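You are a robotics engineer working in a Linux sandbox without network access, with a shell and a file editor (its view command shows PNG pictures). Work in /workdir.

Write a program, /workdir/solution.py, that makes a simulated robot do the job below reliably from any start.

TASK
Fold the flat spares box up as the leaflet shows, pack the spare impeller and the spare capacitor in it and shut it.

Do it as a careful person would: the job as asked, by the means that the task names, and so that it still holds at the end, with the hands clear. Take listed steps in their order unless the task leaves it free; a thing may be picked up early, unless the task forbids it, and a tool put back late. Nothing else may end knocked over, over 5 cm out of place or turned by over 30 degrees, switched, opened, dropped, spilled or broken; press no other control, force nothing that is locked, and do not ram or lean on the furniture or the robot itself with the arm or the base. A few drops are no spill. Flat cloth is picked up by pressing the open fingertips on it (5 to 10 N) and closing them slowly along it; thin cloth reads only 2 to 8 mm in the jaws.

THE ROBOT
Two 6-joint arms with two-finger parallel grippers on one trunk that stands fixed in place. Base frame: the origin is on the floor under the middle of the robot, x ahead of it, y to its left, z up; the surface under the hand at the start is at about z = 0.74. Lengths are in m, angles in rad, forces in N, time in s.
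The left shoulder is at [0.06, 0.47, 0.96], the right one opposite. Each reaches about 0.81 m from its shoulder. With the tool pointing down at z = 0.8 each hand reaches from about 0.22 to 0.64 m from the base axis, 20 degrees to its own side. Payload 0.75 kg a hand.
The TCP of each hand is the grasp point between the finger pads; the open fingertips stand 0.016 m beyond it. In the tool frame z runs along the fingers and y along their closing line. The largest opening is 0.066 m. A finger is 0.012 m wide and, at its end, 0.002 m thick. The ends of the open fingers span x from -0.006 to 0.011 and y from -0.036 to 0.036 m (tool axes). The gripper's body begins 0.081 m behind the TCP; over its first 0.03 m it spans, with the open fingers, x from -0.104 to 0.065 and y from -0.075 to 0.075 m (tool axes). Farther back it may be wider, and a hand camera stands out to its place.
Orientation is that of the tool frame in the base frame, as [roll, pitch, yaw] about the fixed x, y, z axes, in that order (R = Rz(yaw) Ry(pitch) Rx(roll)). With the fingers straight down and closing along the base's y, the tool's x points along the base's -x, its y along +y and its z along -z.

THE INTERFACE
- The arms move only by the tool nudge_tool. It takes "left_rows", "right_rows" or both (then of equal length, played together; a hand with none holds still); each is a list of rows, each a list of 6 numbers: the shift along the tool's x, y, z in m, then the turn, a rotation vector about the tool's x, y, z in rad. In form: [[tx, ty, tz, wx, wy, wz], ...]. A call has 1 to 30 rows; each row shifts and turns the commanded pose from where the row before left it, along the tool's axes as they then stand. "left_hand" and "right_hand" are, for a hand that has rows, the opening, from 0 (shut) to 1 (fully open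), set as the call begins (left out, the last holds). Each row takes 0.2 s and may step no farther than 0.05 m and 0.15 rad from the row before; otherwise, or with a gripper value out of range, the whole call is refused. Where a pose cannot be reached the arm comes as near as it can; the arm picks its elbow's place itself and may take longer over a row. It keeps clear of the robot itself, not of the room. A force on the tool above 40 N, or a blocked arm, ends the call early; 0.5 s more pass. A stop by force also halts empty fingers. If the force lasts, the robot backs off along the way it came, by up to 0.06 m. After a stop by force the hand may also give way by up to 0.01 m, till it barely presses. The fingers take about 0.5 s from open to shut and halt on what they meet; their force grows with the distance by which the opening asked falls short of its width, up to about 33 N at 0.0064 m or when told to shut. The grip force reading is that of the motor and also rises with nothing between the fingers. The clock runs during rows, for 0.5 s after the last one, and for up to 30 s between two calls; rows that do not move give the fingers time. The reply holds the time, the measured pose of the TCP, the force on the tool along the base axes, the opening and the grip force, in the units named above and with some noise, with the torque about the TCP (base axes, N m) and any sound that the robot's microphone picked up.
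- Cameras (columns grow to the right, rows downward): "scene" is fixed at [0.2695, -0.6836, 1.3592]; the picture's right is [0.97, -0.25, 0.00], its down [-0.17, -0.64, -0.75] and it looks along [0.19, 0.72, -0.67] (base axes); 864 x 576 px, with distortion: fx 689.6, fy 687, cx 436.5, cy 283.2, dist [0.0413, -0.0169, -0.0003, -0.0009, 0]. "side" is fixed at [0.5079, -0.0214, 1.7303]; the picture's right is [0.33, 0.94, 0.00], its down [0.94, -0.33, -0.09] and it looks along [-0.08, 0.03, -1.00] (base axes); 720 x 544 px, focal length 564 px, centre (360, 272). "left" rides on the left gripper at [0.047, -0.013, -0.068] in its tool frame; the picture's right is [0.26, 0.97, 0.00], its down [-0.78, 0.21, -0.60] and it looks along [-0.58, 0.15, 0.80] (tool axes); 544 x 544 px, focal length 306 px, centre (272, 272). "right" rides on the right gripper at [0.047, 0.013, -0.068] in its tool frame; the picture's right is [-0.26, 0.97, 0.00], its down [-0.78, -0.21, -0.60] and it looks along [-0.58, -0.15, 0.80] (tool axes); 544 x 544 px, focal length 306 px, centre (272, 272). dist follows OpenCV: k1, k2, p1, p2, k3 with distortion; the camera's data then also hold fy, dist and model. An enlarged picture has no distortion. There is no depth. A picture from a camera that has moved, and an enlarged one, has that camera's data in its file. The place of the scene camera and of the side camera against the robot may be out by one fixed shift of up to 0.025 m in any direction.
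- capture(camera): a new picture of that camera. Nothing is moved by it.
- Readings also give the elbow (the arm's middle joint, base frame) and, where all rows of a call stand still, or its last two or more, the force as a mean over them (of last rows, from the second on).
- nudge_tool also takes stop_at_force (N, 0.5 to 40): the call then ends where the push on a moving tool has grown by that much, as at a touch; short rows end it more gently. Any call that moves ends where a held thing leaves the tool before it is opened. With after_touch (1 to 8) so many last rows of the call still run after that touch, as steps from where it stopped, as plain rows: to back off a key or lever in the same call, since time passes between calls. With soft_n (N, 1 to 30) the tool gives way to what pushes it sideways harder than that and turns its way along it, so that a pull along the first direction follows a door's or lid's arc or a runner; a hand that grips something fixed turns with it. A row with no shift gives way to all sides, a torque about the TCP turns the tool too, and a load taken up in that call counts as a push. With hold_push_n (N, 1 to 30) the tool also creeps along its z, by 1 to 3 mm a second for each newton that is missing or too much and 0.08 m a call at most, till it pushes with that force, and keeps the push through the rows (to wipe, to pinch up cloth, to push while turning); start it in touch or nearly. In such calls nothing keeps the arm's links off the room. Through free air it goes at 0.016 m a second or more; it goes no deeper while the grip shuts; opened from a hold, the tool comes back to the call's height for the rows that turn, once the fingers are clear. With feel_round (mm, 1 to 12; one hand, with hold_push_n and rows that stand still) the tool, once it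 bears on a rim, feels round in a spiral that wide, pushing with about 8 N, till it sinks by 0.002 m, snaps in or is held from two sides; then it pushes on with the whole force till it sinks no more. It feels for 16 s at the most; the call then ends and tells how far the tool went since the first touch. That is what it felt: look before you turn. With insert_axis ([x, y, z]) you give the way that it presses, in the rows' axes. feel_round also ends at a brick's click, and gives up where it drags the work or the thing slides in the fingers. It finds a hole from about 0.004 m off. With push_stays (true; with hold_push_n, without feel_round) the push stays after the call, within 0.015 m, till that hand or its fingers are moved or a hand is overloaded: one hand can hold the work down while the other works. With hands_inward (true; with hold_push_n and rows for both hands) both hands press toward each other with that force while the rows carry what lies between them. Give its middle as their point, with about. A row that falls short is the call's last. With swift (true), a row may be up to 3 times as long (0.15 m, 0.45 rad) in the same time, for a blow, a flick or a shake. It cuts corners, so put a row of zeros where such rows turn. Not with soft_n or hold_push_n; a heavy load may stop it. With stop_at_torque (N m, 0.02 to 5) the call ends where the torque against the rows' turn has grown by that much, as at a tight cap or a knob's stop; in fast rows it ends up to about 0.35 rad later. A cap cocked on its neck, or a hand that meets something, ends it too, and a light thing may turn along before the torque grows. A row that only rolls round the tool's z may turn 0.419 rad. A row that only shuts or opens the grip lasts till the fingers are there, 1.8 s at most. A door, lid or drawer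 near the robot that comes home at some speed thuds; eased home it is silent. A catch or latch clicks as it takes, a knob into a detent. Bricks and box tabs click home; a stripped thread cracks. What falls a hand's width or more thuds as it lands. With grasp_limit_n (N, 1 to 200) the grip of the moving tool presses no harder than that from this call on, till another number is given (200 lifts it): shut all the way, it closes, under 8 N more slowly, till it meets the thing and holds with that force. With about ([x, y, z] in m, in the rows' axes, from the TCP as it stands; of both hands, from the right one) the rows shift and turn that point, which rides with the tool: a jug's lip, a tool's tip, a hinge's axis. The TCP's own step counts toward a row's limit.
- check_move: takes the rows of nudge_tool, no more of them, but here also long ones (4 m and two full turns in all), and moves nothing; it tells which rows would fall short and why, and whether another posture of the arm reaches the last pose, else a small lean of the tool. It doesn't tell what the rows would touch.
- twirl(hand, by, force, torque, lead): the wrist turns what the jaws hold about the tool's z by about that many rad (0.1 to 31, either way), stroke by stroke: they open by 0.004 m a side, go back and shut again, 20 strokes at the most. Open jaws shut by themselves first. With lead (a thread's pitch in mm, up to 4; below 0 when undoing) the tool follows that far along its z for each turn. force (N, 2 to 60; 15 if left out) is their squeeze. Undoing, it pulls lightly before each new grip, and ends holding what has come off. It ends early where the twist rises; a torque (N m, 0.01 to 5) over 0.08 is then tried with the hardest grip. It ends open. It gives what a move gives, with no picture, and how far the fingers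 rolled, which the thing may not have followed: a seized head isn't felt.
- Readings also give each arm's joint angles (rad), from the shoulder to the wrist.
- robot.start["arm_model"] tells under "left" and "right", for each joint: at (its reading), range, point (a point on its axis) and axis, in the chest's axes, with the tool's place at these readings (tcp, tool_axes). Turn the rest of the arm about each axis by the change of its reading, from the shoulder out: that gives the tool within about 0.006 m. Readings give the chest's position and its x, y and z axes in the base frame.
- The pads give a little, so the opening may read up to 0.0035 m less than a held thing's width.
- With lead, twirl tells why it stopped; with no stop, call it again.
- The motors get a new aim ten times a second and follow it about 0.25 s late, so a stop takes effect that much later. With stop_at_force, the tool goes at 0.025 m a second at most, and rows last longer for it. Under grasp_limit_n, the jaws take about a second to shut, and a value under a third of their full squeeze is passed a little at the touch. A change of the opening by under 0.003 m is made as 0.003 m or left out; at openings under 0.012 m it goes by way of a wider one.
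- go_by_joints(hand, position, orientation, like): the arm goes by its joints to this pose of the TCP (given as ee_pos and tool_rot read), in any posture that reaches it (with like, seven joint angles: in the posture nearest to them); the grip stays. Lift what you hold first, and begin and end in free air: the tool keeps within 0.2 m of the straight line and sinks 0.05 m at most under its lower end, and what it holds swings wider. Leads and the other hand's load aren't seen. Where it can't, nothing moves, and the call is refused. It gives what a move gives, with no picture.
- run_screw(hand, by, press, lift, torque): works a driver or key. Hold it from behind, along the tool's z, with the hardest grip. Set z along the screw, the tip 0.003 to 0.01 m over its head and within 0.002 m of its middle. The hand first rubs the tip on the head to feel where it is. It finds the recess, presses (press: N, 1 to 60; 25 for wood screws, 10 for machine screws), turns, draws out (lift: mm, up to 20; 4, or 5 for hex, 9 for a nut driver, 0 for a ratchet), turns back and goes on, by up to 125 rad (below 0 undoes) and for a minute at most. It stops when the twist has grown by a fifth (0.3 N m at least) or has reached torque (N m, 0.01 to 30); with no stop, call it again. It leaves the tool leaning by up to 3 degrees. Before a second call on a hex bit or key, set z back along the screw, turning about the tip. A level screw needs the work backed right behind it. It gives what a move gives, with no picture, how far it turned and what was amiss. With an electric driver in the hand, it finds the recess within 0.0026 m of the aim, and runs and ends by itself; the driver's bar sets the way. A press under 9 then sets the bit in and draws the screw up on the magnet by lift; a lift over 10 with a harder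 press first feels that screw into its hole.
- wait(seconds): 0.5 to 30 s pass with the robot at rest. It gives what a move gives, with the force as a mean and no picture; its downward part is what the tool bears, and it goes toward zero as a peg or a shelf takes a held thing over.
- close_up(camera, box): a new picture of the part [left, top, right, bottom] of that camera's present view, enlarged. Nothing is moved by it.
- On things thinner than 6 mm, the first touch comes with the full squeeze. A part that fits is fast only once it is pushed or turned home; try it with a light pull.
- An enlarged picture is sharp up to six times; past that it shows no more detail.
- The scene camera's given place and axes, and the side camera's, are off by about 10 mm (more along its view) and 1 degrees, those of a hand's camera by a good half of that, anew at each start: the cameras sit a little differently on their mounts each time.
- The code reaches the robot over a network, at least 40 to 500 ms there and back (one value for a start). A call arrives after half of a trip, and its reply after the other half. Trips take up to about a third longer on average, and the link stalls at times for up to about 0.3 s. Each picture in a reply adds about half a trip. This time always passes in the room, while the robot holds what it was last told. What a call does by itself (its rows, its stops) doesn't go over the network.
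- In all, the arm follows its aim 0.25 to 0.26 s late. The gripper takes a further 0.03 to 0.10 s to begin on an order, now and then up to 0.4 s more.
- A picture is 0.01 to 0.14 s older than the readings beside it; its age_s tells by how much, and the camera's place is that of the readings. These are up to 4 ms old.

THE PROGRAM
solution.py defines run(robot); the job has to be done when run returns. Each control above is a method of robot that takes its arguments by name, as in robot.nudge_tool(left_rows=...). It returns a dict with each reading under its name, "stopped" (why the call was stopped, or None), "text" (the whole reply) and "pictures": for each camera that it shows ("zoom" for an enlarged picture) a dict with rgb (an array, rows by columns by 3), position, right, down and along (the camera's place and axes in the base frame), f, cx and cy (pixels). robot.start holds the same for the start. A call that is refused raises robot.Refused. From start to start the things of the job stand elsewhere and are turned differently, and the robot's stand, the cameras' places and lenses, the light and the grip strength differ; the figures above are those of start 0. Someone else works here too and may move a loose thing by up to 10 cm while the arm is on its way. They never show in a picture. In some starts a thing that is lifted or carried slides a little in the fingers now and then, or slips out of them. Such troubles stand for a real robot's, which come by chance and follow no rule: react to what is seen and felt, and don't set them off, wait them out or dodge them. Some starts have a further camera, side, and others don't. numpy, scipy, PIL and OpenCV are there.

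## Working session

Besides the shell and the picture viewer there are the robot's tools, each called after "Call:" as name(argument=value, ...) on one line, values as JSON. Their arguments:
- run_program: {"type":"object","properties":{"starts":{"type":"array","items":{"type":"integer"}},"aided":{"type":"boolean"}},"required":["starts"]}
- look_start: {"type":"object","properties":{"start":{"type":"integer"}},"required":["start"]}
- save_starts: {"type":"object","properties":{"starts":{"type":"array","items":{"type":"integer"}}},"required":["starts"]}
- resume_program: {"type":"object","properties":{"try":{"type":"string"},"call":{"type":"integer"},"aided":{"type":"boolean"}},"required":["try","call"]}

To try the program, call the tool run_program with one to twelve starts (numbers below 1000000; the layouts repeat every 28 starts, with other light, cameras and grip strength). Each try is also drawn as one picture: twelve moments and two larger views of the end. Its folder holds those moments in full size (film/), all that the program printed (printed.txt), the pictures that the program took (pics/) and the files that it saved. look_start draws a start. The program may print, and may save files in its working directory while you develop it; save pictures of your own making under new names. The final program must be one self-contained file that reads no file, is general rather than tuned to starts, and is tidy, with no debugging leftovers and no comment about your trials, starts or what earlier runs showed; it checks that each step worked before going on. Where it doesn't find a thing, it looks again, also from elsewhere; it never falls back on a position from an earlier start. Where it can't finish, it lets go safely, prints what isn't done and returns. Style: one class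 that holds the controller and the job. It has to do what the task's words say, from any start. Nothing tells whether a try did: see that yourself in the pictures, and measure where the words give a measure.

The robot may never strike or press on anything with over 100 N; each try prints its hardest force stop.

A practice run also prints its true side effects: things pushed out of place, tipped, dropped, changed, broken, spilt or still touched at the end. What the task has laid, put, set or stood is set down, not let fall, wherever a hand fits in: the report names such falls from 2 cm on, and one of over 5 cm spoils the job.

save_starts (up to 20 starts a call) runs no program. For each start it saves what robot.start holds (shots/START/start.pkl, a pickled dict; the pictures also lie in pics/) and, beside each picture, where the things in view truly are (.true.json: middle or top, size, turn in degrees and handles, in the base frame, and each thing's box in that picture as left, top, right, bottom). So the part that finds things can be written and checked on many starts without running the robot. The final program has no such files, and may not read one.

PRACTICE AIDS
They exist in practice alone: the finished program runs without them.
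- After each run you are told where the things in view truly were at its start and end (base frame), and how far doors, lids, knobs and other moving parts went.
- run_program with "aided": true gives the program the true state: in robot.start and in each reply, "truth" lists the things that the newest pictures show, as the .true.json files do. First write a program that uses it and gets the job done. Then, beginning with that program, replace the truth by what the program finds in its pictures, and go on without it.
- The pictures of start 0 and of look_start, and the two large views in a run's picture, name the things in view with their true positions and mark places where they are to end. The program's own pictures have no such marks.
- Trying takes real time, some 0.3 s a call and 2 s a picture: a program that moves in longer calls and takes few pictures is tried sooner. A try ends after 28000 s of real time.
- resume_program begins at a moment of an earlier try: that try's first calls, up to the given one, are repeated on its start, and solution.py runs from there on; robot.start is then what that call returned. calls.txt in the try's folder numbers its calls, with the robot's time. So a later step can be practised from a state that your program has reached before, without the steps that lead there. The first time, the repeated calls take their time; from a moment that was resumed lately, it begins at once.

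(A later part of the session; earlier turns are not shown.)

View /workdir/tmp/m.png

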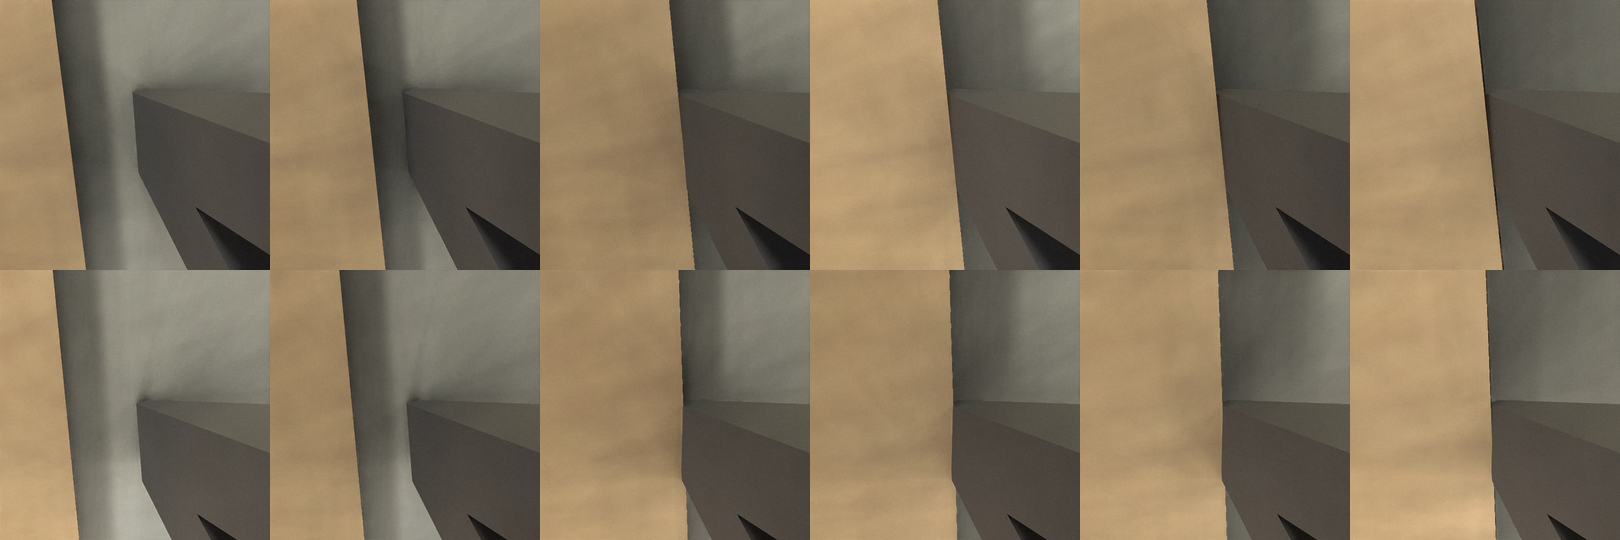

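```bash
cd /workdir; ls; ls dev; cat dev/mk.sh; wc -l dev/*.py
```

```text
dev
pics
runs
shots
solution.py
start0
tmp
base.py
ctl2.py
ctl3.py
dry.py
e16.py
e17.py
fing.py
id2.py
jd2.py
kin.py
last.sh
mk.sh
model.py
mont.py
off.py
old
ops.py
sk.py
tv.py
vis.py
#!/bin/sh
# mk.sh script.py [state.pkl]
cd /workdir/dev; (sed '/^class X/,$d' base.py; cat kin.py model.py fing.py ctl3.py ops.py $1) > ../solution.py
[ -n "$2" ] && python -c "
import base64,sys,zlib
open('/workdir/solution.py','a').write('import base64,zlib\nSTATE=pickle.loads(zlib.decompress(base64.b64decode(%r)))\n'%base64.b64encode(zlib.compress(open('$2','rb').read())))"
exit 0
   96 dev/base.py
  113 dev/ctl2.py
  184 dev/ctl3.py
   24 dev/dry.py
   23 dev/e16.py
   18 dev/e17.py
   33 dev/fing.py
   14 dev/id2.py
   11 dev/jd2.py
   26 dev/kin.py
  125 dev/model.py
   11 dev/mont.py
    9 dev/off.py
   31 dev/ops.py
   16 dev/sk.py
   13 dev/tv.py
   73 dev/vis.py
  820 total
```

```bash
cd /workdir/dev; cat base.py | head -80; cat kin.py; cat ctl3.py
```

```text
import numpy as np, pickle
from PIL import Image
from scipy.spatial.transform import Rotation as Rot
np.set_printoptions(precision=4,suppress=True,linewidth=200)
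def unit(v): v=np.asarray(v,float); return v/np.linalg.norm(v)
def rv(v): return Rot.from_rotvec(v).as_matrix()
def logR(R): return Rot.from_matrix(R).as_rotvec()
def frame(z,y):
    z=unit(z); y=np.asarray(y,float); y=unit(y-z*(y@z)); return np.column_stack([np.cross(y,z),y,z])
DOWN=frame([0,0,-1],[0,1,0])
H=('left','right')
LOG=open('log.txt','w')
_print=print
def print(*a): _print(*a,file=LOG,flush=True)
DATA=[]
class X:
    def __init__(s,robot):
        s.r=robot; s.last=robot.start; s.truth={}; s.n=0
        s.cmd={h:s.pose(h) for h in H}; s.note(robot.start)
    def note(s,r):
        if 'left_ee_pos' in r: s.last=r
        for t in r.get('truth',[]) or []: s.truth[t['name'].replace('flat spares box','').strip()]=t
        return r
    def pose(s,h):
        return np.array(s.last[h+'_ee_pos'],float),Rot.from_euler('xyz',s.last[h+'_tool_rot']).as_matrix()
    def rows(s,h,path,n):
        p,R=s.cmd[h]; out=[]
        for q,Q in path:
            out.append(list(map(float,np.r_[R.T@(q-p),logR(R.T@Q)]))); p,R=q,Q
        return out
    def line(s,h,p1,R1,n):
        p,R=s.cmd[h]; w=logR(R.T@R1)
        return [(p+(p1-p)*k/n,R@rv(w*k/n)) for k in range(1,n+1)]
    def play(s,paths,grip={},tag='',**kw):
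        n=max(len(v) for v in paths.values())
        for a in range(0,n,30):
            args=dict(kw)
            for h,v in paths.items():
                v=v+[v[-1]]*(n-len(v)); v=v[a:a+30]
                args[h+'_rows']=s.rows(h,v,n); s.cmd[h]=v[-1]
                if h in grip: args[h+'_hand']=grip[h]
            r=s.note(s.r.nudge_tool(**args))
            if r['stopped']:
                print('STOP',r['stopped'][:110])
                for h in paths: s.cmd[h]=s.pose(h)
                break
        s.show(paths,tag)
        return r
    def show(s,hs,tag=''):
        r=s.last
        DATA.append(({k:v for k,v in r.items() if k not in('pictures','text')},dict(s.cmd),tag)); pickle.dump(DATA,open('data.pkl','wb'))
        for h in hs:
            p,R=s.pose(h); q,Q=s.cmd[h]
            print(f"{r['clock']:.1f} {tag} {h[0]} p",np.round(p*1000,1),'e',np.round((p-q)*1000,1),'er',np.round(np.degrees(logR(R@Q.T)),1),'F',r[h+'_force'],'g',r[h+'_finger_gap'],r[h+'_finger_force'],'q',np.round(r[h+'_joint angles'],2)[[0,1,3,4,5,6]])
        ex=[l for l in r['text'].split('\n') if not l.startswith(('left_','right_','left joints','right joints','chest','clock','stops so','stopped in'))]
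        if ex: print('   TEXT',ex)
    def go(s,grip={},step=0.03,turn=0.12,tag='',hold=0,kw={},**goals):
        n=1
        for h,(p1,R1) in goals.items():
            p,R=s.cmd[h]
            n=max(n,int(np.ceil(np.linalg.norm(p1-p)/step)),int(np.ceil(np.linalg.norm(logR(R.T@R1))/turn)))
        paths={h:s.line(h,np.array(p1,float),R1,n) for h,(p1,R1) in goals.items()}
        for h in paths: paths[h]+=[paths[h][-1]]*hold
        return s.play(paths,grip,tag,**kw)
    def snap(s,cam,name=None):
        r=s.note(s.r.capture(camera=cam)); p=r['pictures'][cam]
        if name: Image.fromarray(p['rgb']).save(name+'.png')
        return p
    def zoom(s,cam,P,half,name=None):
        c=s.r.start['pictures'].get(cam) or s.snap(cam)
        d=np.array(P)-c['position']; z=d@c['along']
        u=c['cx']+c['f']*(d@c['right'])/z; v=c['cy']+c['f']*(d@c['down'])/z; k=c['f']*half/z
        Hh,W=c['rgb'].shape[:2]
        box=[int(max(0,u-k*W/Hh)),int(max(0,v-k)),int(min(W,u+k*W/Hh)),int(min(Hh,v+k))]
        r=s.note(s.r.close_up(camera=cam,box=box)); p=r['pictures']['zoom']
        if name:
            Image.fromarray(p['rgb']).save(name+'.png'); pickle.dump({k:v for k,v in p.items() if k!='rgb'},open(name+'.pkl','wb'))
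        return p
    def angles(s):
        return {k:v['now'] for k,v in s.truth.items() if 'now' in v and abs(v["now"])>2}
L1,A1,L2,L3=np.hypot(0.3,0.06),np.arctan2(0.06,0.3),0.3,0.2
QLO=np.array([-3.054,-1.815,0.035,-3.054,-1.833,-3.054]); QHI=np.array([3.054,1.222,3.107,3.054,2.199,3.054])
MIR=np.diag([1.,-1,1])
def Rz(a): c,s=np.cos(a),np.sin(a); return np.array([[c,-s,0],[s,c,0],[0,0,1]])
def Ry(a): c,s=np.cos(a),np.sin(a); return np.array([[c,0,s],[0,1,0],[-s,0,c]])
def Rx(a): c,s=np.cos(a),np.sin(a); return np.array([[1,0,0],[0,c,-s],[0,s,c]])
SH=np.array([0.06,-0.47,0.96])
def fk(h,q,full=False):
    e=SH+Rz(q[0])@Ry(q[1]+A1)@[0,0,L1]; F=Rz(q[0])@Ry(q[1]+q[2]); w=e+F@[0,0,L2]
    R=F@Rz(q[3])@Ry(q[4])@Rz(q[5]); p=w+R@[0,0,L3]
    if h=='left': p,R,e,w=MIR@p,MIR@R@MIR,MIR@e,MIR@w
    return (p,R,e,w) if full else (p,R)
def ik(h,p,R,flip=False):
    if h=='left': p,R=MIR@p,MIR@R@MIR
    w=p-R[:,2]*L3-SH; d=np.linalg.norm(w)
    if d>L1+L2-1e-4: return None
    q1=np.arctan2(w[1],w[0]); a=np.arctan2(np.hypot(w[0],w[1]),w[2])
    up=a-np.arccos((L1*L1+d*d-L2*L2)/(2*L1*d)); fo=a+np.arccos((L2*L2+d*d-L1*L1)/(2*L2*d))
    M=(Rz(q1)@Ry(fo)).T@R; s=-1 if flip else 1
    q5=s*np.arccos(np.clip(M[2,2],-1,1)); q4=np.arctan2(s*M[1,2],s*M[0,2]); q6=np.arctan2(s*M[2,1],-s*M[2,0])
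    return np.array([q1,up-A1,fo-up+A1,q4,q5,q6])
def joints(x,h): return np.array(x.last[h+'_joint angles'])[[0,1,3,4,5,6]]
def jgo(x,h,p,R,flip=False,tag='j'):
    q=ik(h,p,R,flip)
    r=x.note(x.r.go_by_joints(hand=h,position=list(map(float,p)),orientation=list(map(float,Rot.from_matrix(R).as_euler('xyz'))),like=list(map(float,np.insert(q,2,0)))))
    x.cmd[h]=(p,R); x.show([h],tag)
NOMR={'left':np.array([[0.2558,-0.7759,-0.5767],[0.9667,0.2053,0.1526],[0,-0.5966,0.8026]]),'right':np.array([[-0.2558,-0.7759,-0.5767],[0.9667,-0.2053,-0.1526],[0,-0.5966,0.8026]])}
NOMT={'left':np.array([0.0474,-0.0127,-0.0675]),'right':np.array([0.0475,0.0126,-0.0683])}
for _h in NOMR: _u,_,_v=np.linalg.svd(NOMR[_h]); NOMR[_h]=_u@_v
KP=np.array([200.,285,400,70,300,19]); UP=np.array([0,0,1.])
def servo(q):
    p,R,e,w=fk('right',q,True); u=Rz(q[0])[:,0]; rw,rp=(w-SH)@u,(p-SH)@u
    return np.array([0,55*rw+20*(rp-rw)-2.5,5.3,-1.5,1,0])/1000,np.array([3,4.5+35*rw,9.3,2.5,6.2,3.2])/1000
def jac(h,q):
    p,R=fk(h,q); J=np.zeros((6,6))
    for i in range(6):
        d=np.zeros(6); d[i]=1e-5; p2,R2=fk(h,q+d); J[:3,i]=(p2-p)/1e-5; J[3:,i]=logR(R2@R.T)/1e-5
    return J
def ikn(h,p,R,near):
    best=None
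    for f in (False,True):
        q=ik(h,p,R,f)
        if q is None: raise RuntimeError(f'out of reach {h} {p}')
        for j in (3,5): q[j]+=2*np.pi*np.round((near[j]-q[j])/(2*np.pi))
        if best is None or np.abs(q-near).sum()<np.abs(best-near).sum(): best=q
    return best
def TIP(side=0,gap=0.0,lean=0): return np.array([2-5*np.sign(lean),side*gap/2,16])/1000
def tool(y,lean=0,roll=0):
    """fingers down, tool y at azimuth y (deg); lean about tool y (+: tips toward tool +x), then roll about the horizontal tool x (+: +y finger goes down)"""
    a=np.radians(y); return frame([0,0,-1],[np.cos(a),np.sin(a),0])@Rx(np.radians(roll))@Ry(np.radians(lean))
def turn(axis,deg): return rv(np.array(axis,float)*np.radians(deg))
BOXES={'rail':(-28,22,-75,75,-108,-78),'motor':(-45,25,-40,40,-150,-90),'brk':(-105,-30,-23,23,-140,-81),'cam':(25,68,-32,32,-100,-58),'wrist':(-22,22,-35,35,-220,-140)}
def _pts(b):
    lo,hi=np.array(b[::2],float),np.array(b[1::2],float); g=[np.linspace(l,u,max(2,int((u-l)/14)+1)) for l,u in zip(lo,hi)]
    G=np.stack(np.meshgrid(*g),-1).reshape(-1,3); return G[((G==lo)|(G==hi)).any(1)]
BP={k:_pts(b) for k,b in BOXES.items()}
def body(h,q,g):
    p,R,e,w=fk(h,q,True); P={k:v@R.T+p*1000 for k,v in BP.items()}
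    F=[(xx,s*(g/2+yy),16-d) for s in (1,-1) for d in np.linspace(0,60,9) for xx in (7+.21*d,-2.8-.35*d) for yy in (.09*d,2.3+min(.42*d,22))]
    P['fing']=np.array(F)@R.T+p*1000
    u=unit(e-w); a=unit(np.cross(u,UP)); b=np.cross(u,a)
    P['arm']=np.array([w*1000+u*d+a*i+b*j for d in range(0,300,25) for i in(-22,22) for j in(-22,22)])
    return P,p*1000,R
def sdf(P,b):
    lo,hi=np.array(b[::2]),np.array(b[1::2]); d=np.maximum(lo-P,P-hi); return (np.linalg.norm(np.maximum(d,0),axis=1)+np.minimum(d.max(1),0)).min()
class C:
    def __init__(s,robot,state=None):
        s.r=robot; s.last=robot.start; s.truth={}; s.note(robot.start); s.oldA={}; s.A={}
        s.q={}; s.way={}; s.force={}; s.cmd={}; s.tip={h:TIP() for h in H}; s.mount={}; s.grip={h:s.gap(h) for h in H}; s.corr={}
        if state: s.__dict__.update(state)
        else:
            s.B={h:s.true_box() for h in H}
            for h in H: s.keep(h); s.sync(h)
    def mark(s,name):
        import copy
        pickle.dump({k:copy.deepcopy(getattr(s,k)) for k in('q','way','force','cmd','tip','mount','grip','corr','B','A','truth','calls')},open(f'state_{name}.pkl','wb')); print('MARK',name,s.calls)
    calls=0
    def call(s,name,**kw): s.calls+=1; return s.note(getattr(s.r,name)(**kw))
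    def note(s,r):
        if 'left_ee_pos' in r: s.last=r
        for t in r.get('truth',[]) or []: s.truth[t['name'].replace('flat spares box','').strip()]=t
        return r
    def gap(s,h): return s.last[h+'_finger_gap']*1000
    def pose(s,h): return np.array(s.last[h+'_ee_pos'],float),Rot.from_euler('xyz',s.last[h+'_tool_rot']).as_matrix()
    def true_box(s):
        t=s.truth['']; return np.array([*t['centre'][:2],.74]),Rz(np.radians(t['yaw']))
    def true_angles(s): return {TRUE[k]:v['now'] for k,v in s.truth.items() if k in TRUE}
    def keep(s,h):
        o,B=s.true_box(); o1,B1=s.B[h]; s.corr[h]=(o1-B1@B.T@o,B1@B.T)
    def retruth(s):
        o,B=s.true_box()
        for h,(t,R) in s.corr.items(): s.B[h]=(t+R@o,R@B)
    def inbox(s,h,p,R): o,B=s.B[h]; return B.T@(p+R@s.tip[h]-o)*1000,B.T@R
    def aim(s,h): return s.inbox(h,*fk(h,s.q[h]))
    def at(s,h): return s.inbox(h,*s.pose(h))
    def push(s,h): return s.B[h][1].T@s.last[h+'_force']
    def solve(s,h,p,R,near=None):
        o,B=s.B[h]; R=B@R; p=o+B@np.array(p,float)/1000-R@s.tip[h]
        q=ik(h,p,R) if near is None else ikn(h,p,R,near)
        if q is None: raise RuntimeError(f'out of reach {h} {p}')
        return q
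    def sync(s,h):
        p,R=s.pose(h)
        s.call('go_by_joints',hand=h,position=list(map(float,p)),orientation=list(map(float,Rot.from_matrix(R).as_euler('xyz'))),like=list(map(float,s.last[h+'_joint angles'])))
        s.cmd[h]=(p,R); s.q[h]=ikn(h,p,R,joints(s,h)); s.way[h]=np.zeros(6); s.force[h]=np.zeros(3)
    def clear(s,qs,tag):
        n=max(len(v) for v in qs.values()); worst={}
        def low(k,d,lim):
            if d<lim and d<worst.get(k,99): worst[k]=d
        T=place_panels(s.A)
        for k in sorted({*range(0,n,3),n-1}):
            Bd={h:body(h,qs[h][min(k,len(qs[h])-1)] if h in qs else s.q[h],s.grip[h]) for h in H}
            for h,g in (H,H[::-1]):
                _,p,R=Bd[g]
                for a,P in Bd[h][0].items():
                    L=(P-p)@R
                    if np.linalg.norm(L,axis=1).min()<260:
                        for b,box in BOXES.items(): low(f'{h[0]}.{a}-{b}',sdf(L,box),14)
                    if h in qs:
                        low(f'{h[0]}.{a}-plate',sdf(P,(-500,165,-600,600,0,830)),14); low(f'{h[0]}.{a}-leaflet',sdf(P-np.outer(P[:,2]-740,[.35,0,0]),(615,900,-300,300,0,1000)),5)
                        if a!='fing':
                            low(f'{h[0]}.{a}-table',P[:,2].min()-740,10); o,B=s.B[h]; Lb=(P-o*1000)@B
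                            if Lb[:,2].min()<250:
                                for nm,(Q,t) in T.items():
                                    if t.any(): pl=np.array(PANELS[nm][3]); low(f'{h[0]}.{a}-{nm}',sdf((Lb-t)@Q,(pl[:,0].min(),pl[:,0].max(),pl[:,1].min(),pl[:,1].max(),0,3)),8)
                if h in qs:
                    q=qs[h][min(k,len(qs[h])-1)]; low(h[0]+'.reach',606-1000*np.linalg.norm(fk('right',q,True)[3]-SH),18); low(h[0]+'.q5',np.degrees(abs(q[4])),12); low(h[0]+'.limit',np.degrees(min((q-QLO).min(),(QHI-q).min())),5)
        if worst: print('   !!',tag,' '.join(f'{k}={v:.0f}' for k,v in sorted(worst.items(),key=lambda e:e[1])[:5]))
    def follow(s,qs,force={},grip={},tag='',**kw):
        paths={}; s.grip.update(grip)
        if DRY: s.clear(qs,tag or f'call {s.calls}')
        for h,Q in qs.items():
            out=[]; f0=s.force[h]; f1=np.array(force.get(h,f0),float)
            F=f1 if f1.ndim==2 else [f0+(f1-f0)*(k+1)/len(Q) for k in range(len(Q))]
            for q,f in zip(Q,F):
                s.way[h]=np.clip(s.way[h]+(q-s.q[h])/0.002,-1,1); s.q[h]=q; sag,play=servo(q)
                out.append(fk(h,q+s.way[h]*play-sag+(jac(h,q)[:3].T@s.B[h][1]@f)/KP))
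            s.force[h]=F[-1]; paths[h]=out
        n=max(len(v) for v in paths.values()); rows={h:[] for h in paths}
        for k in range(n):
            nxt={h:v[min(k,len(v)-1)] for h,v in paths.items()}
            m=int(max(max(np.linalg.norm(nxt[h][0]-s.cmd[h][0])/0.049,np.linalg.norm(logR(s.cmd[h][1].T@nxt[h][1]))/0.148) for h in paths))+1
            for h in paths:
                (p,R),(p1,R1)=s.cmd[h],nxt[h]; w=logR(R.T@R1)/m
                rows[h]+=[list(map(float,np.r_[(R@rv(w*i)).T@(p1-p)/m,w])) for i in range(m)]; s.cmd[h]=nxt[h]
        for a in range(0,len(next(iter(rows.values()))),30):
            r=s.call('nudge_tool',**{h+'_rows':v[a:a+30] for h,v in rows.items()},**{h+'_hand':g/66. for h,g in grip.items()},**kw)
            if r['stopped']:
                print('STOP',r['stopped'][:100])
                for h in H: s.cmd[h]=s.pose(h); s.q[h]=ikn(h,*s.pose(h),joints(s,h)); s.way[h]=np.zeros(6); s.force[h]=np.zeros(3)
                break
        s.show(qs,tag)
        if 'out of reach' in r['text']: raise SystemExit('short')
        return r
    def info(s):
        t=s.truth['']; A=s.true_angles(); ch=' '.join(f"{k}={A[k]:.0f}" for k in A if abs(A[k]-s.oldA.get(k,0))>1); s.oldA.update({k:A[k] for k in A if abs(A[k]-s.oldA.get(k,0))>1})
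        now=f"@{[int(v*1000) for v in t['centre']]} {t['yaw']:.0f} {t['tilt']}"; old=getattr(s,'oldP',''); s.oldP=now
        return f"| {ch} {now if now!=old else ''}"
    def show(s,hs,tag=''):
        r=s.last
        if DRY: return
        DATA.append(({k:v for k,v in r.items() if k not in('pictures','text')},dict(s.cmd),tag,dict(s.q))); pickle.dump(DATA,open('data.pkl','wb'))
        for h in (hs if tag is not None else []):
            p,R=s.at(h); q,Q=s.aim(h); I=lambda v:','.join(str(int(round(e))) for e in v)
            print(f"{tag} {h[0]} {I(p)} e {I(p-q)} F {I(s.push(h))} g {s.gap(h):.1f}/{r[h+'_finger_force']:.0f}",s.info())
        ex=[l for l in r['text'].split('\n') if not l.startswith(('left_','right_','left joints','right joints','chest','clock','stops so','stopped in'))]
        if ex: print('   TEXT',ex)
    def mv(s,step=25,turn=0.1,hold=0,force={},grip={},tag=None,kw={},**goals):
        """goals: (tip place, turn[, force]) or a list of them; None keeps"""
        goals={h:(g if isinstance(g,list) else [g]) for h,g in goals.items()}
        qs={h:[] for h in goals}; fs={h:[] for h in goals}; cur={h:(*s.aim(h),s.force[h]) for h in goals}; near=dict(s.q)
        for k in range(max(len(g) for g in goals.values())):
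            nxt={h:(*g[min(k,len(g)-1)],None)[:3] for h,g in goals.items()}
            nxt={h:[c if v is None else np.array(v,float) for v,c in zip(nxt[h],cur[h])] for h in goals}
            n=max(max(1,int(np.ceil(np.linalg.norm(nxt[h][0]-cur[h][0])/step)),int(np.ceil(np.linalg.norm(logR(cur[h][1].T@nxt[h][1]))/turn))) for h in goals)
            for h in goals:
                (p,R,f),(p1,R1,f1)=cur[h],nxt[h]; w=logR(R.T@R1)
                for i in range(1,n+1):
                    near[h]=s.solve(h,p+(p1-p)*i/n,R@rv(w*i/n),near[h]); qs[h].append(near[h]); fs[h].append(f+(f1-f)*i/n)
            cur=nxt
        for h in qs: qs[h]+=[qs[h][-1]]*hold; fs[h]+=[fs[h][-1]]*hold
        return s.follow(qs,fs,grip,tag,**kw)
    def jmv(s,grip={},tag=None,**goals):
        q1={h:s.solve(h,p,R) for h,(p,R) in goals.items()}
        n=int(max(np.max(np.abs(q1[h]-s.q[h])/[0.08,0.08,0.1,0.14,0.14,0.14]) for h in goals))+1
        return s.follow({h:[s.q[h]+(q1[h]-s.q[h])*i/n for i in range(1,n+1)] for h in goals},{h:np.zeros(3) for h in goals},grip,tag)
    def snap(s,cam,name=None):
        if DRY: return
        p=s.call('capture',camera=cam)['pictures'][cam]
        if name: Image.fromarray(p['rgb']).save(name+'.png')
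        return p
    def zoom(s,cam,P,half,name):
        if DRY: return
        c=getattr(s,'cam_'+cam,None) or s.snap(cam); setattr(s,'cam_'+cam,c); o,B=s.true_box()
        d=o+B@np.array(P)/1000-c['position']; z=d@c['along']; u=c['cx']+c['f']*(d@c['right'])/z; v=c['cy']+c['f']*(d@c['down'])/z; k=c['f']*half/z/1000; Hh,W=c['rgb'].shape[:2]
        p=s.call('close_up',camera=cam,box=[int(max(0,u-k*W/Hh)),int(max(0,v-k)),int(min(W,u+k*W/Hh)),int(min(Hh,v+k))])['pictures']['zoom']
        Image.fromarray(p['rgb']).save(name+'.png'); return p
    def look(s,h,name=None,free={},reach=24):
        if DRY: return
        c=s.snap(h)
        if h not in s.mount:
            d,_,rms=fit_mount(c,NOMR[h],NOMT[h],s.last[h+'_finger_gap']); s.mount[h]=(rv(d[:3])@NOMR[h],NOMT[h]+d[3:])
        R=camR(c)@NOMR[h].T; p=np.array(c['position'])-R@NOMT[h]; Rc=R@s.mount[h][0]; pc=p+R@s.mount[h][1]; o,B=s.B[h]
        s.A=s.true_angles(); R1,t1,A,q=track(c,Rc.T@B,Rc.T@(o-pc)*1000,s.A,free,reach); o1,B1=pc+Rc@t1/1000,Rc@R1
        pickle.dump((c,Rc.T@B,Rc.T@(o-pc)*1000,s.A,R1,t1),open(f'look{s.calls:03d}.pkl','wb'))
        if name: Image.fromarray(overlay(c,R1,t1,A)).save(name+'.png')
        a0=s.at(h)[0]
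        if q['n']>30 and q['share']>0.55: s.B[h]=(o1,B1); s.keep(h)
        print('  look',h[0],s.calls,q['n'],q['share'],np.round(s.at(h)[0]-a0).astype(int),np.round(np.degrees(logR(B1.T@B))).astype(int))
DRY=False; STATE=None
```

```bash
cd /workdir/dev; cat model.py; cat fing.py; cat ops.py; cat e17.py; cat dry.py
```

```text
import cv2
CARD=2.9
def _panels():
    """name: (parent, point on the crease, flat direction away from it, outline), mm in the box frame"""
    def both(half): return half+[(-a,b) for a,b in half[::-1]]
    P={'base':(None,None,None,both([(96.5,-76.7),(96.5,76.5)])),
       'front':('base',(0,-76.7),(0,-1),both([(98,-123.7),(98,-76.7)])),
       'top':('front',(0,-123.7),(0,-1),both([(94,-130.4),(94,-123.7)])),
       'inner':('top',(0,-130.4),(0,-1),both([(90.8,-175.6),(94,-130.4)])),
       'back':('base',(0,76.5),(0,1),both([(96.7,76.5),(96.7,123.4)])),
       'lid':('back',(0,123.4),(0,1),both([(92.8,123.4),(92.8,266.5)])),
       'flap':('lid',(0,266.5),(0,1),both([(87.2,266.5),(76.2,305)]))}
    for s,k in ((1,'+'),(-1,'-')):
        def side(pts): return [(s*a,b) for a,b in pts][::s]
        P['side'+k]=('base',(96.5*s,0),(s,0),side([(96.5,-73.3),(144,-73.3),(144,73.3),(96.5,73.3)]))
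        P['ear'+k]=('side'+k,(0,-73.3),(0,-1),side([(100.4,-132.8),(132.5,-132.8),(142.3,-113.6),(142.3,-73.3),(100.4,-73.3)]))
        P['rear'+k]=('side'+k,(0,73.3),(0,1),side([(100.4,73.3),(142.3,73.3),(142.3,109),(132.3,127.8),(100.4,127.8)]))
        P['wing'+k]=('lid',(92.1*s,0),(s,0),side([(92.8,130.5),(98,132),(109,141.5),(121,155.5),(131.4,172),(131.4,244),(92.8,259.5)]))
        P['tab'+k]=('inner',None,None,side([(38,-178.5),(69.5,-178.5),(70.6,-175.6),(37,-175.6)]))
    return P
PANELS=_panels()
TRUE={'front wall':'front','wall top':'top','inner wall':'inner','back wall':'back','lid':'lid','lid flap':'flap'}
for _w,_k in (('right','+'),('left','-')): TRUE.update({_w+' side':'side'+_k,_w+' front ear':'ear'+_k,_w+' back ear':'rear'+_k,_w+' lid wing':'wing'+_k})
def place_panels(A):
    """name: (R,t) taking flat coordinates to the box frame at crease angles A (degrees)"""
    T={}
    for n,(par,p,o,_) in PANELS.items():
        R,t=T[par] if par else (np.eye(3),np.zeros(3))
        if p is not None and A.get(n,0):
            c=np.array([*p,CARD/2]); Q=rv(np.array([o[1],-o[0],0])*np.radians(A[n])); R,t=R@Q,t+R@(c-Q@c)
        T[n]=R,t
    return T
def _samples():
    out=[]
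    for i,(n,(_,_,_,poly)) in enumerate(PANELS.items()):
        loops=[np.array(poly,float)]
        for L in loops:
            for a,b in zip(L,np.roll(L,-1,0)):
                d=np.linalg.norm(b-a); m=int(d/5)
                for k in range(m):
                    for z in (0,CARD): out.append((i,*(a+(b-a)*(k+.5)/m),z,*((b-a)/d),0))
    S=np.array(out); return S[:,0].astype(int),S[:,1:4],S[:,4:7]
SI,SP,ST=_samples()
SLOTS=[np.array([(s*35.3,-72.6),(s*72.5,-72.6),(s*72.5,-67.7),(s*35.3,-67.7)]) for s in (1,-1)]
def edges(A):
    T=place_panels(A); R=np.array([r for r,_ in T.values()])[SI]; t=np.array([t for _,t in T.values()])[SI]
    return np.einsum('nij,nj->ni',R,SP)+t,np.einsum('nij,nj->ni',R,ST)
def prisms(A):
    T=place_panels(A)
    return {n:np.array([(a,b,z) for z in (0,CARD) for a,b in PANELS[n][3]])@T[n][0].T+T[n][1] for n in PANELS}
def camR(c):
    R=np.column_stack([c['right'],c['down'],c['along']]); u,_,v=np.linalg.svd(R); return u@v
def proj(c,Pc):
    z=np.maximum(Pc[...,2],1e-3); a,b=Pc[...,0]/z,Pc[...,1]/z
    if 'dist' in c:
        k1,k2,p1,p2,k3=c['dist']; r=np.minimum(a*a+b*b,1.5); g=1+k1*r+k2*r*r+k3*r**3
        a,b=a*g+2*p1*a*b+p2*(r+2*a*a),b*g+p1*(r+2*b*b)+2*p2*a*b
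    return np.stack([c['cx']-.5+c['f']*a,c['cy']-.5+c.get('fy',c['f'])*b],-1)
def samp(img,uv):
    sh=uv.shape[:-1]; m=uv.reshape(-1,2).astype('f4'); n=len(m); w=1024; m=np.vstack([m,np.zeros((-n%w,2),'f4')]).reshape(-1,w,2)
    o=cv2.remap(img,m[...,0],m[...,1],cv2.INTER_LINEAR,borderMode=cv2.BORDER_CONSTANT,borderValue=0)
    return o.reshape(-1,*img.shape[2:])[:n].reshape(sh+img.shape[2:])
def hull_px(c,V,near=15.):
    """picture outline of the convex body with camera-frame corners V"""
    a,b=V[V[:,2]>=near],V[V[:,2]<near]
    if len(a)==0: return None
    if len(b):
        k=(a[:,None,2]-near)/(a[:,None,2]-b[None,:,2]); a=np.vstack([a,(a[:,None]+(b[None]-a[:,None])*k[...,None]).reshape(-1,3)])
    return cv2.convexHull(np.round(np.clip(proj(c,a),-1e5,1e5)*16).astype('i4'))
def silhouette(c,R,t,A):
    m=np.zeros(c['rgb'].shape[:2],'u1')
    for V in prisms(A).values():
        hp=hull_px(c,V@R.T+t)
        if hp is not None: cv2.fillConvexPoly(m,hp,1,shift=4)
    return m.astype('f4')
def rim(c,R,t,A):
    """the edge samples that lie on the outline: index, picture place, outward normal"""
    P,T=edges(A); Pc=P@R.T+t; uv=proj(c,Pc); n=proj(c,Pc+T@R.T*0.1)-uv; L=np.linalg.norm(n,axis=1); n=np.c_[-n[:,1],n[:,0]]/(L[:,None]+1e-12)
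    m=silhouette(c,R,t,A); a,b=samp(m,uv+1.3*n),samp(m,uv-1.3*n); n*=np.sign(b-a)[:,None]
    hh,ww=m.shape; ok=(np.abs(a-b)>0.55)&(Pc[:,2]>25)&(uv.min(1)>3)&(uv[:,0]<ww-4)&(uv[:,1]<hh-4)&(L*Pc[:,2]/c['f']>0.03)
    out=((uv[::2]-uv[1::2])*(n[::2]+n[1::2])).sum(1)>0; both=ok[::2]&ok[1::2]; ok[::2]&=~both|out; ok[1::2]&=~both|~out
    ok&=samp(m,uv+4*n)<0.5
    i=np.flatnonzero(ok); return i,uv[i],n[i]
def cardness(rgb):
    f=cv2.GaussianBlur(rgb.astype('f4'),(0,0),0.7); s=f.sum(2)+30; ch=(f[...,0]-f[...,2])/s; lum=s/3
    hi=np.percentile(ch,95); card=ch>0.8*hi
    known=((lum>0.45*np.median(lum[card]))|(ch>0.6*hi)).astype('f4')
    valid=cv2.erode(cv2.morphologyEx(known,cv2.MORPH_CLOSE,np.ones((13,13),'u1')),np.ones((5,5),'u1'),borderValue=0)
    return ch/np.median(ch[card]),valid
def track(c,R,t,A,free={},reach=30,sig=(0.05,15.)):
    """fit the box (R,t: box frame to camera frame, mm) and the crease angles named in free (name: spread) to a picture"""
    red,valid=cardness(c['rgb']); A0=dict(A); A=dict(A); R0,t0=R.copy(),t.copy(); names=list(free)
    if reach:
        i,uv,n=rim(c,R,t,A); i,n=i[::2],n[::2]; P=edges(A)[0][i]; best=(-1e9,); soft=cv2.GaussianBlur(np.clip(red,0,1),(0,0),2)
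        if len(i)<8: return R,t,A,dict(n=0,share=0)
        g=np.arange(-reach,reach+1,3.); d=np.stack(np.meshgrid(g,g,[0.]),-1).reshape(-1,1,3); mid=P.mean(0)*[1,1,0]
        for a in np.radians(np.arange(-reach/5,reach/5+.1,1.5)):
            U=proj(c,((P-mid)@Rz(a).T+mid+d)@R.T+t); ui,uo=U-6*n,U+6*n
            sc=((samp(soft,ui)-samp(soft,uo))*samp(valid,ui)*samp(valid,uo)).sum(1)*(1-0.15*(d[:,0]**2).sum(1)/reach**2); k=np.argmax(sc)
            if sc[k]>best[0]: best=(sc[k],a,d[k,0])
        R,t=R@Rz(best[1]),t+R@(best[2]+mid-Rz(best[1])@mid)
    W=np.diag(np.r_[np.repeat(sig,3),[free[k] for k in names]]**-2.)
    for rng in (14,10,7,5,3,2):
        i,uv,n=rim(c,R,t,A)
        if len(i)<12: return R,t,A,dict(n=0,share=0)
        k=np.arange(-rng-1,rng+1.1,0.5); S=uv[:,None]+k[None,:,None]*n[:,None]
        v=samp(red,S); g=v[:,:-4]-v[:,4:]; kk=k[2:-2]; ok=samp(valid,S).min(1)>0.5
        j=np.argmax(g*np.exp(-0.3*(kk/rng)**2),1); gm=g[np.arange(len(j)),j]
        w=np.clip(g-0.6*gm[:,None],0,None)*(np.abs(kk-kk[j][:,None])<2); off=(w*kk).sum(1)/(w.sum(1)+1e-9)
        seen=ok.sum(); ok&=gm>0.13
        if ok.sum()<12: return R,t,A,dict(n=0,share=0)
        tgt,n,i=(uv+off[:,None]*n)[ok],n[ok],i[ok]
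        for it in range(2):
            P=edges(A)[0][i]
            def res(P,e=np.zeros(6)): return ((proj(c,(P@R.T+t)@rv(e[:3]).T+e[3:])-tgt)*n).sum(1)
            r=res(P); J=np.stack([(res(P,e)-r)/1e-4 for e in np.eye(6)*1e-4]+[(res(edges({**A,m:A.get(m,0)+0.01})[0][i])-r)/0.01 for m in names],1)
            w=1/(1+(r/(0.25*rng))**2)/(0.5*rng)**2; dR=R@R0.T; pr=np.r_[logR(dR),t-dR@t0,[A.get(m,0)-A0.get(m,0) for m in names]]
            Hs=J.T@(J*w[:,None])+W; d=-np.linalg.solve(Hs,J.T@(w*r)+W@pr); R,t=rv(d[:3])@R,rv(d[:3])@t+d[3:6]
            for m,e in zip(names,d[6:]): A[m]=A.get(m,0)+e
    good=np.abs(r)<1.3; sd=np.sqrt(np.diag(np.linalg.inv(Hs)))
    return R,t,A,dict(n=int(good.sum()),share=round(float(good.sum()/seen),2),sd=dict(zip(names,np.round(sd[6:],1))))
def overlay(c,R,t,A):
    im=np.ascontiguousarray(c['rgb']).copy()
    for u in rim(c,R,t,A)[1]: cv2.circle(im,(int(round(u[0])),int(round(u[1]))),1,(255,0,0),-1)
    return im
FP=np.array([0.007,-0.0028,0.0,0.0023,0.016,0.3468,0.0925,0.2081,0.4163])
def finger_lines(g,P=None):
    xa,xb,ya,yc,z,ax,ay,cx,cy=FP if P is None else P
    pts=[];tan=[];mid=[]
    for s in (1,-1):
        A=np.array([xa,s*(g/2+ya),z]);B=np.array([xb,s*(g/2+ya),z]);Cc=np.array([xa,s*(g/2+yc),z])
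        for p,d,ks in ((B,np.array([-ax,s*ay,-1]),np.linspace(.002,.035,12)),(Cc,np.array([cx,s*cy,-1]),np.linspace(.002,.035,12)),(A,B-A,np.linspace(.12,.88,10))):
            for k in ks:
                q=p+d*k; pts.append(q); tan.append(unit(d)); mid.append([0,s*(g/2+0.001+0.25*(z-q[2]+.003)),q[2]-.003])
    return np.array(pts),np.array(tan),np.array(mid)
def nominal(c,p,R): return R.T@camR(c),R.T@(np.array(c['position'])-p)
def finger_edges(c,Rc,t,g,rng,P=None):
    lum=np.log(cv2.GaussianBlur(c['rgb'].astype('f4'),(0,0),0.6).mean(2)+25)
    X,T,M=finger_lines(g,P); uv=proj(c,(X-t)@Rc); n=proj(c,(X+T*1e-4-t)@Rc)-uv; n=np.c_[-n[:,1],n[:,0]]; n/=np.linalg.norm(n,axis=1,keepdims=True)
    n*=np.sign(((uv-proj(c,(M-t)@Rc))*n).sum(1))[:,None]
    k=np.arange(-rng-1,rng+1.1,0.5); v=np.exp(samp(lum,uv[:,None]+k[None,:,None]*n[:,None])); gr=(v[:,4:]-v[:,:-4])/v.max(1,keepdims=True); kk=k[2:-2]
    i=np.argmax(gr,1); gm=gr[np.arange(len(i)),i]
    w=np.clip(gr-0.5*gm[:,None],0,None)*(np.abs(kk-kk[i][:,None])<2.5); off=(w*kk).sum(1)/(w.sum(1)+1e-9)
    return uv+off[:,None]*n,n,(gm>0.12)&(uv.min(1)>rng+2)&(uv.max(1)<541-rng)
def fit_mount(c,Rc,t,g,P=None):
    lum=np.log(cv2.GaussianBlur(c['rgb'].astype('f4'),(0,0),1.5).mean(2)+25)
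    X,T,M=finger_lines(g,P); a=np.arange(-0.018,0.0181,0.001); D=np.stack(np.meshgrid(a,a,a[::2]),-1).reshape(-1,1,3)@Rc.T
    uv=proj(c,(X-t)@Rc); n=proj(c,(X+T*1e-4-t)@Rc)-uv; n=np.c_[-n[:,1],n[:,0]]; n/=np.linalg.norm(n,axis=1,keepdims=True)
    n*=np.sign(((uv-proj(c,(M-t)@Rc))*n).sum(1))[:,None]
    U=proj(c,(X-t-D)@Rc); ins=(U.min(-1)>6)&(U.max(-1)<537)
    sc=(np.clip(samp(lum,U+3*n)-samp(lum,U-3*n),-.2,.5)*ins).sum(1); d=np.r_[0,0,0,D[np.argmax(sc),0]]
    for rng in (10,6,4,3):
        tgt,n,ok=finger_edges(c,rv(d[:3])@Rc,t+d[3:],g,rng,P)
        def res(d): return ((proj(c,(X-t-d[3:])@rv(d[:3])@Rc)-tgt)*n).sum(1)[ok]
        for it in range(3):
            r=res(d); J=np.stack([(res(d+e)-r)/1e-6 for e in np.eye(6)*1e-6],1); w=1/(1+(r/(0.25*rng))**2); Wp=np.diag(np.repeat([0.008,0.005],3)**-2.)*1.0
            d=d-np.linalg.solve(J.T@(J*w[:,None])+Wp,J.T@(w*r)+Wp@d)
    return d,(tgt,n,ok&(np.abs(np.where(ok,1,0))>0)),float(np.sqrt(np.median(r**2)))
def other(h): return H[h=='left']
def park(x,*hs):
    x.jmv(**{h:([-60,300,170],tool(0,-10)) if h=='left' else ([-60,-230,170],tool(180,-10)) for h in hs})
def drag(x,goal=(0.405,-0.05,0.0),gain=1.4):
    for k in range(3):
        o,B=x.true_box(); t=B.T@(np.array([*goal[:2],.74])-o)*1000; a=goal[2]-np.arctan2(B[1,0],B[0,0]); t[2]=0
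        if k and np.linalg.norm(t)<7 and abs(a)<0.04: break
        spot={'right':np.array([0,-90.,0]),'left':np.array([0,190.,0])}; R={'right':tool(180,-15),'left':tool(0,-15)}
        for h in H: x.tip[h]=TIP(0,0,-1)
        x.jmv(grip={h:66 for h in H},**{h:(spot[h]+[0,0,70],R[h]) for h in H})
        for h in H:
            if k==0: x.look(h,reach=45)
        x.mv(grip={h:0 for h in H},**{h:(spot[h]+[0,0,14],None) for h in H})
        x.mv(step=4,**{h:(spot[h]+[0,0,3],None,[0,0,-8]) for h in H},tag='press')
        x.mv(step=8,**{h:[(spot[h]+gain*(t*k+Rz(a*k)@spot[h]-spot[h])+[0,0,3],R[h]) for k in np.linspace(0,1,5)[1:]] for h in H})
        x.mv(grip={h:0 for h in H},**{h:[(x.aim(h)[0]+[0,0,8],None,[0,0,0]),(x.aim(h)[0]+[0,0,70],None)] for h in H},tag='up'); x.retruth()
def hold(x,h,p,R,F=14):
    x.tip[h]=np.array([(-3 if R[2,0]>0 else 7),0,16])/1000
    x.jmv(grip={h:66},**{h:([*p,75],R)}); x.look(h)
    x.mv(**{h:([*p,12],R)})
    x.mv(**{h:([*p,3],R,[0,0,-7])},step=3)
    for k in range(0 if DRY else 3):
        f=x.push(h)[2]-4
        if abs(f-F)<3: break
        x.mv(**{h:(None,None,x.force[h]-[0,0,np.clip(F-f,-8,9)])},tag='hold')
def unhold(x,h,dz=80):
    x.mv(**{h:[(x.aim(h)[0]+[0,0,6],None,[0,0,0]),(x.aim(h)[0]+[0,0,dz],None)]}); x.retruth()
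def tipshot(x,h,name,half=16):
    if DRY: return
    Rc,t=x.mount[h]; v=(x.tip[h]-t)@Rc; u=272+306*v[:2]/v[2]; k=306*half/1000/v[2]
    p=x.call('close_up',camera=h,box=[int(u[0]-k),int(u[1]-k),int(u[0]+k),int(u[1]+k)])['pictures']['zoom']; Image.fromarray(p['rgb']).save(name+'.png')
def lift(x,h,P,o,L,R0,N=12,name='l',roll=5):
    P=np.array([*P,0.]); o=np.array([*o,0.]); sg=np.sign(R0[:,1]@o); ax=np.cross(o,UP)
    R=turn(ax,-roll)@R0; x.tip[h]=np.array([2-5*np.clip(R[2,0]*20,-1,1),sg*33,16])/1000
    def G(d,z,f=None): return P+o*(L+d)+[0,0,z],R,f
    x.jmv(grip={h:66},**{h:G(8,70)[:2]}); x.look(h)
    x.mv(**{h:G(8,22)}); x.look(h,reach=0)
    x.mv(**{h:[G(8,8),G(5,0,[0,0,-4])]},step=4,tag='land'); tipshot(x,h,name+'0')
    x.mv(**{h:[G(0,0),G(0,0,-o*N-6*UP)]},step=3,tag='push'); tipshot(x,h,name+'1')
    for k,z in enumerate((2,4,7,11,16)):
        x.mv(**{h:G((L*L-z*z)**.5-L,z,-o*N)},step=10,tag=f'z{z}')
        if k<4: tipshot(x,h,f'{name}{k+2}')
    x.mv(**{h:[G(3,3,[0,0,0]),G(12,10),G(12,80)]},step=12,tag='up'); x.retruth()
def run(robot):
    x=C(robot,STATE)
    hold(x,'left',(15,30),tool(180,25))
    lift(x,'right',(-96.5,-45),(-1,0),47.5,tool(180,0),name='a')
    lift(x,'right',(-96.5,-45),(-1,0),47.5,tool(180,-15),name='b')
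    park(x,'right'); unhold(x,'left')
import sys,os,types,json
os.chdir('/workdir/tmp'); src=open('/workdir/solution.py').read().replace("LOG=open('log.txt','w')","LOG=__import__('sys').stdout")
M={}; exec(src,M); M['DRY']=True
import numpy as np
from scipy.spatial.transform import Rotation as Rot
class Fake:
    Refused=RuntimeError
    def __init__(s,box):
        s.p={'left':(np.array([.34,.1,1.01]),M['DOWN']),'right':(np.array([.32,-.15,1.04]),M['DOWN'])}; s.g={'left':1,'right':1}; s.t=0; s.box=box; s.start=s.rep()
    def rep(s):
        r={'stopped':None,'text':'','clock':s.t,'truth':[{'name':'flat spares box','centre':[s.box[0],s.box[1],.741],'yaw':s.box[2],'tilt':0}]}
        for h,(p,R) in s.p.items():
            q=M['ik'](h,p,R); q=np.zeros(6) if q is None else q
            r.update({h+'_ee_pos':p,h+'_tool_rot':Rot.from_matrix(R).as_euler('xyz'),h+'_force':np.zeros(3),h+'_finger_gap':s.g[h]*.066,h+'_finger_force':0,h+'_joint angles':np.insert(q,2,0)})
        return r
    def go_by_joints(s,hand,position,orientation,like=None): s.p[hand]=(np.array(position),Rot.from_euler('xyz',orientation).as_matrix()); s.t+=1; return s.rep()
    def wait(s,seconds): s.t+=seconds; return s.rep()
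    def nudge_tool(s,**kw):
        for h in s.p:
            p,R=s.p[h]
            for w in kw.get(h+'_rows',[]): p=p+R@w[:3]; R=R@M['rv'](w[3:]); n=len(kw[h+'_rows'])
            s.p[h]=(p,R); s.g[h]=kw.get(h+'_hand',s.g[h])
        s.t+=0.2*n+0.7; return s.rep()
f=Fake([float(v) for v in sys.argv[1:4]] or (0.405,-0.05,0)); M['run'](f); print('time',round(f.t))
```

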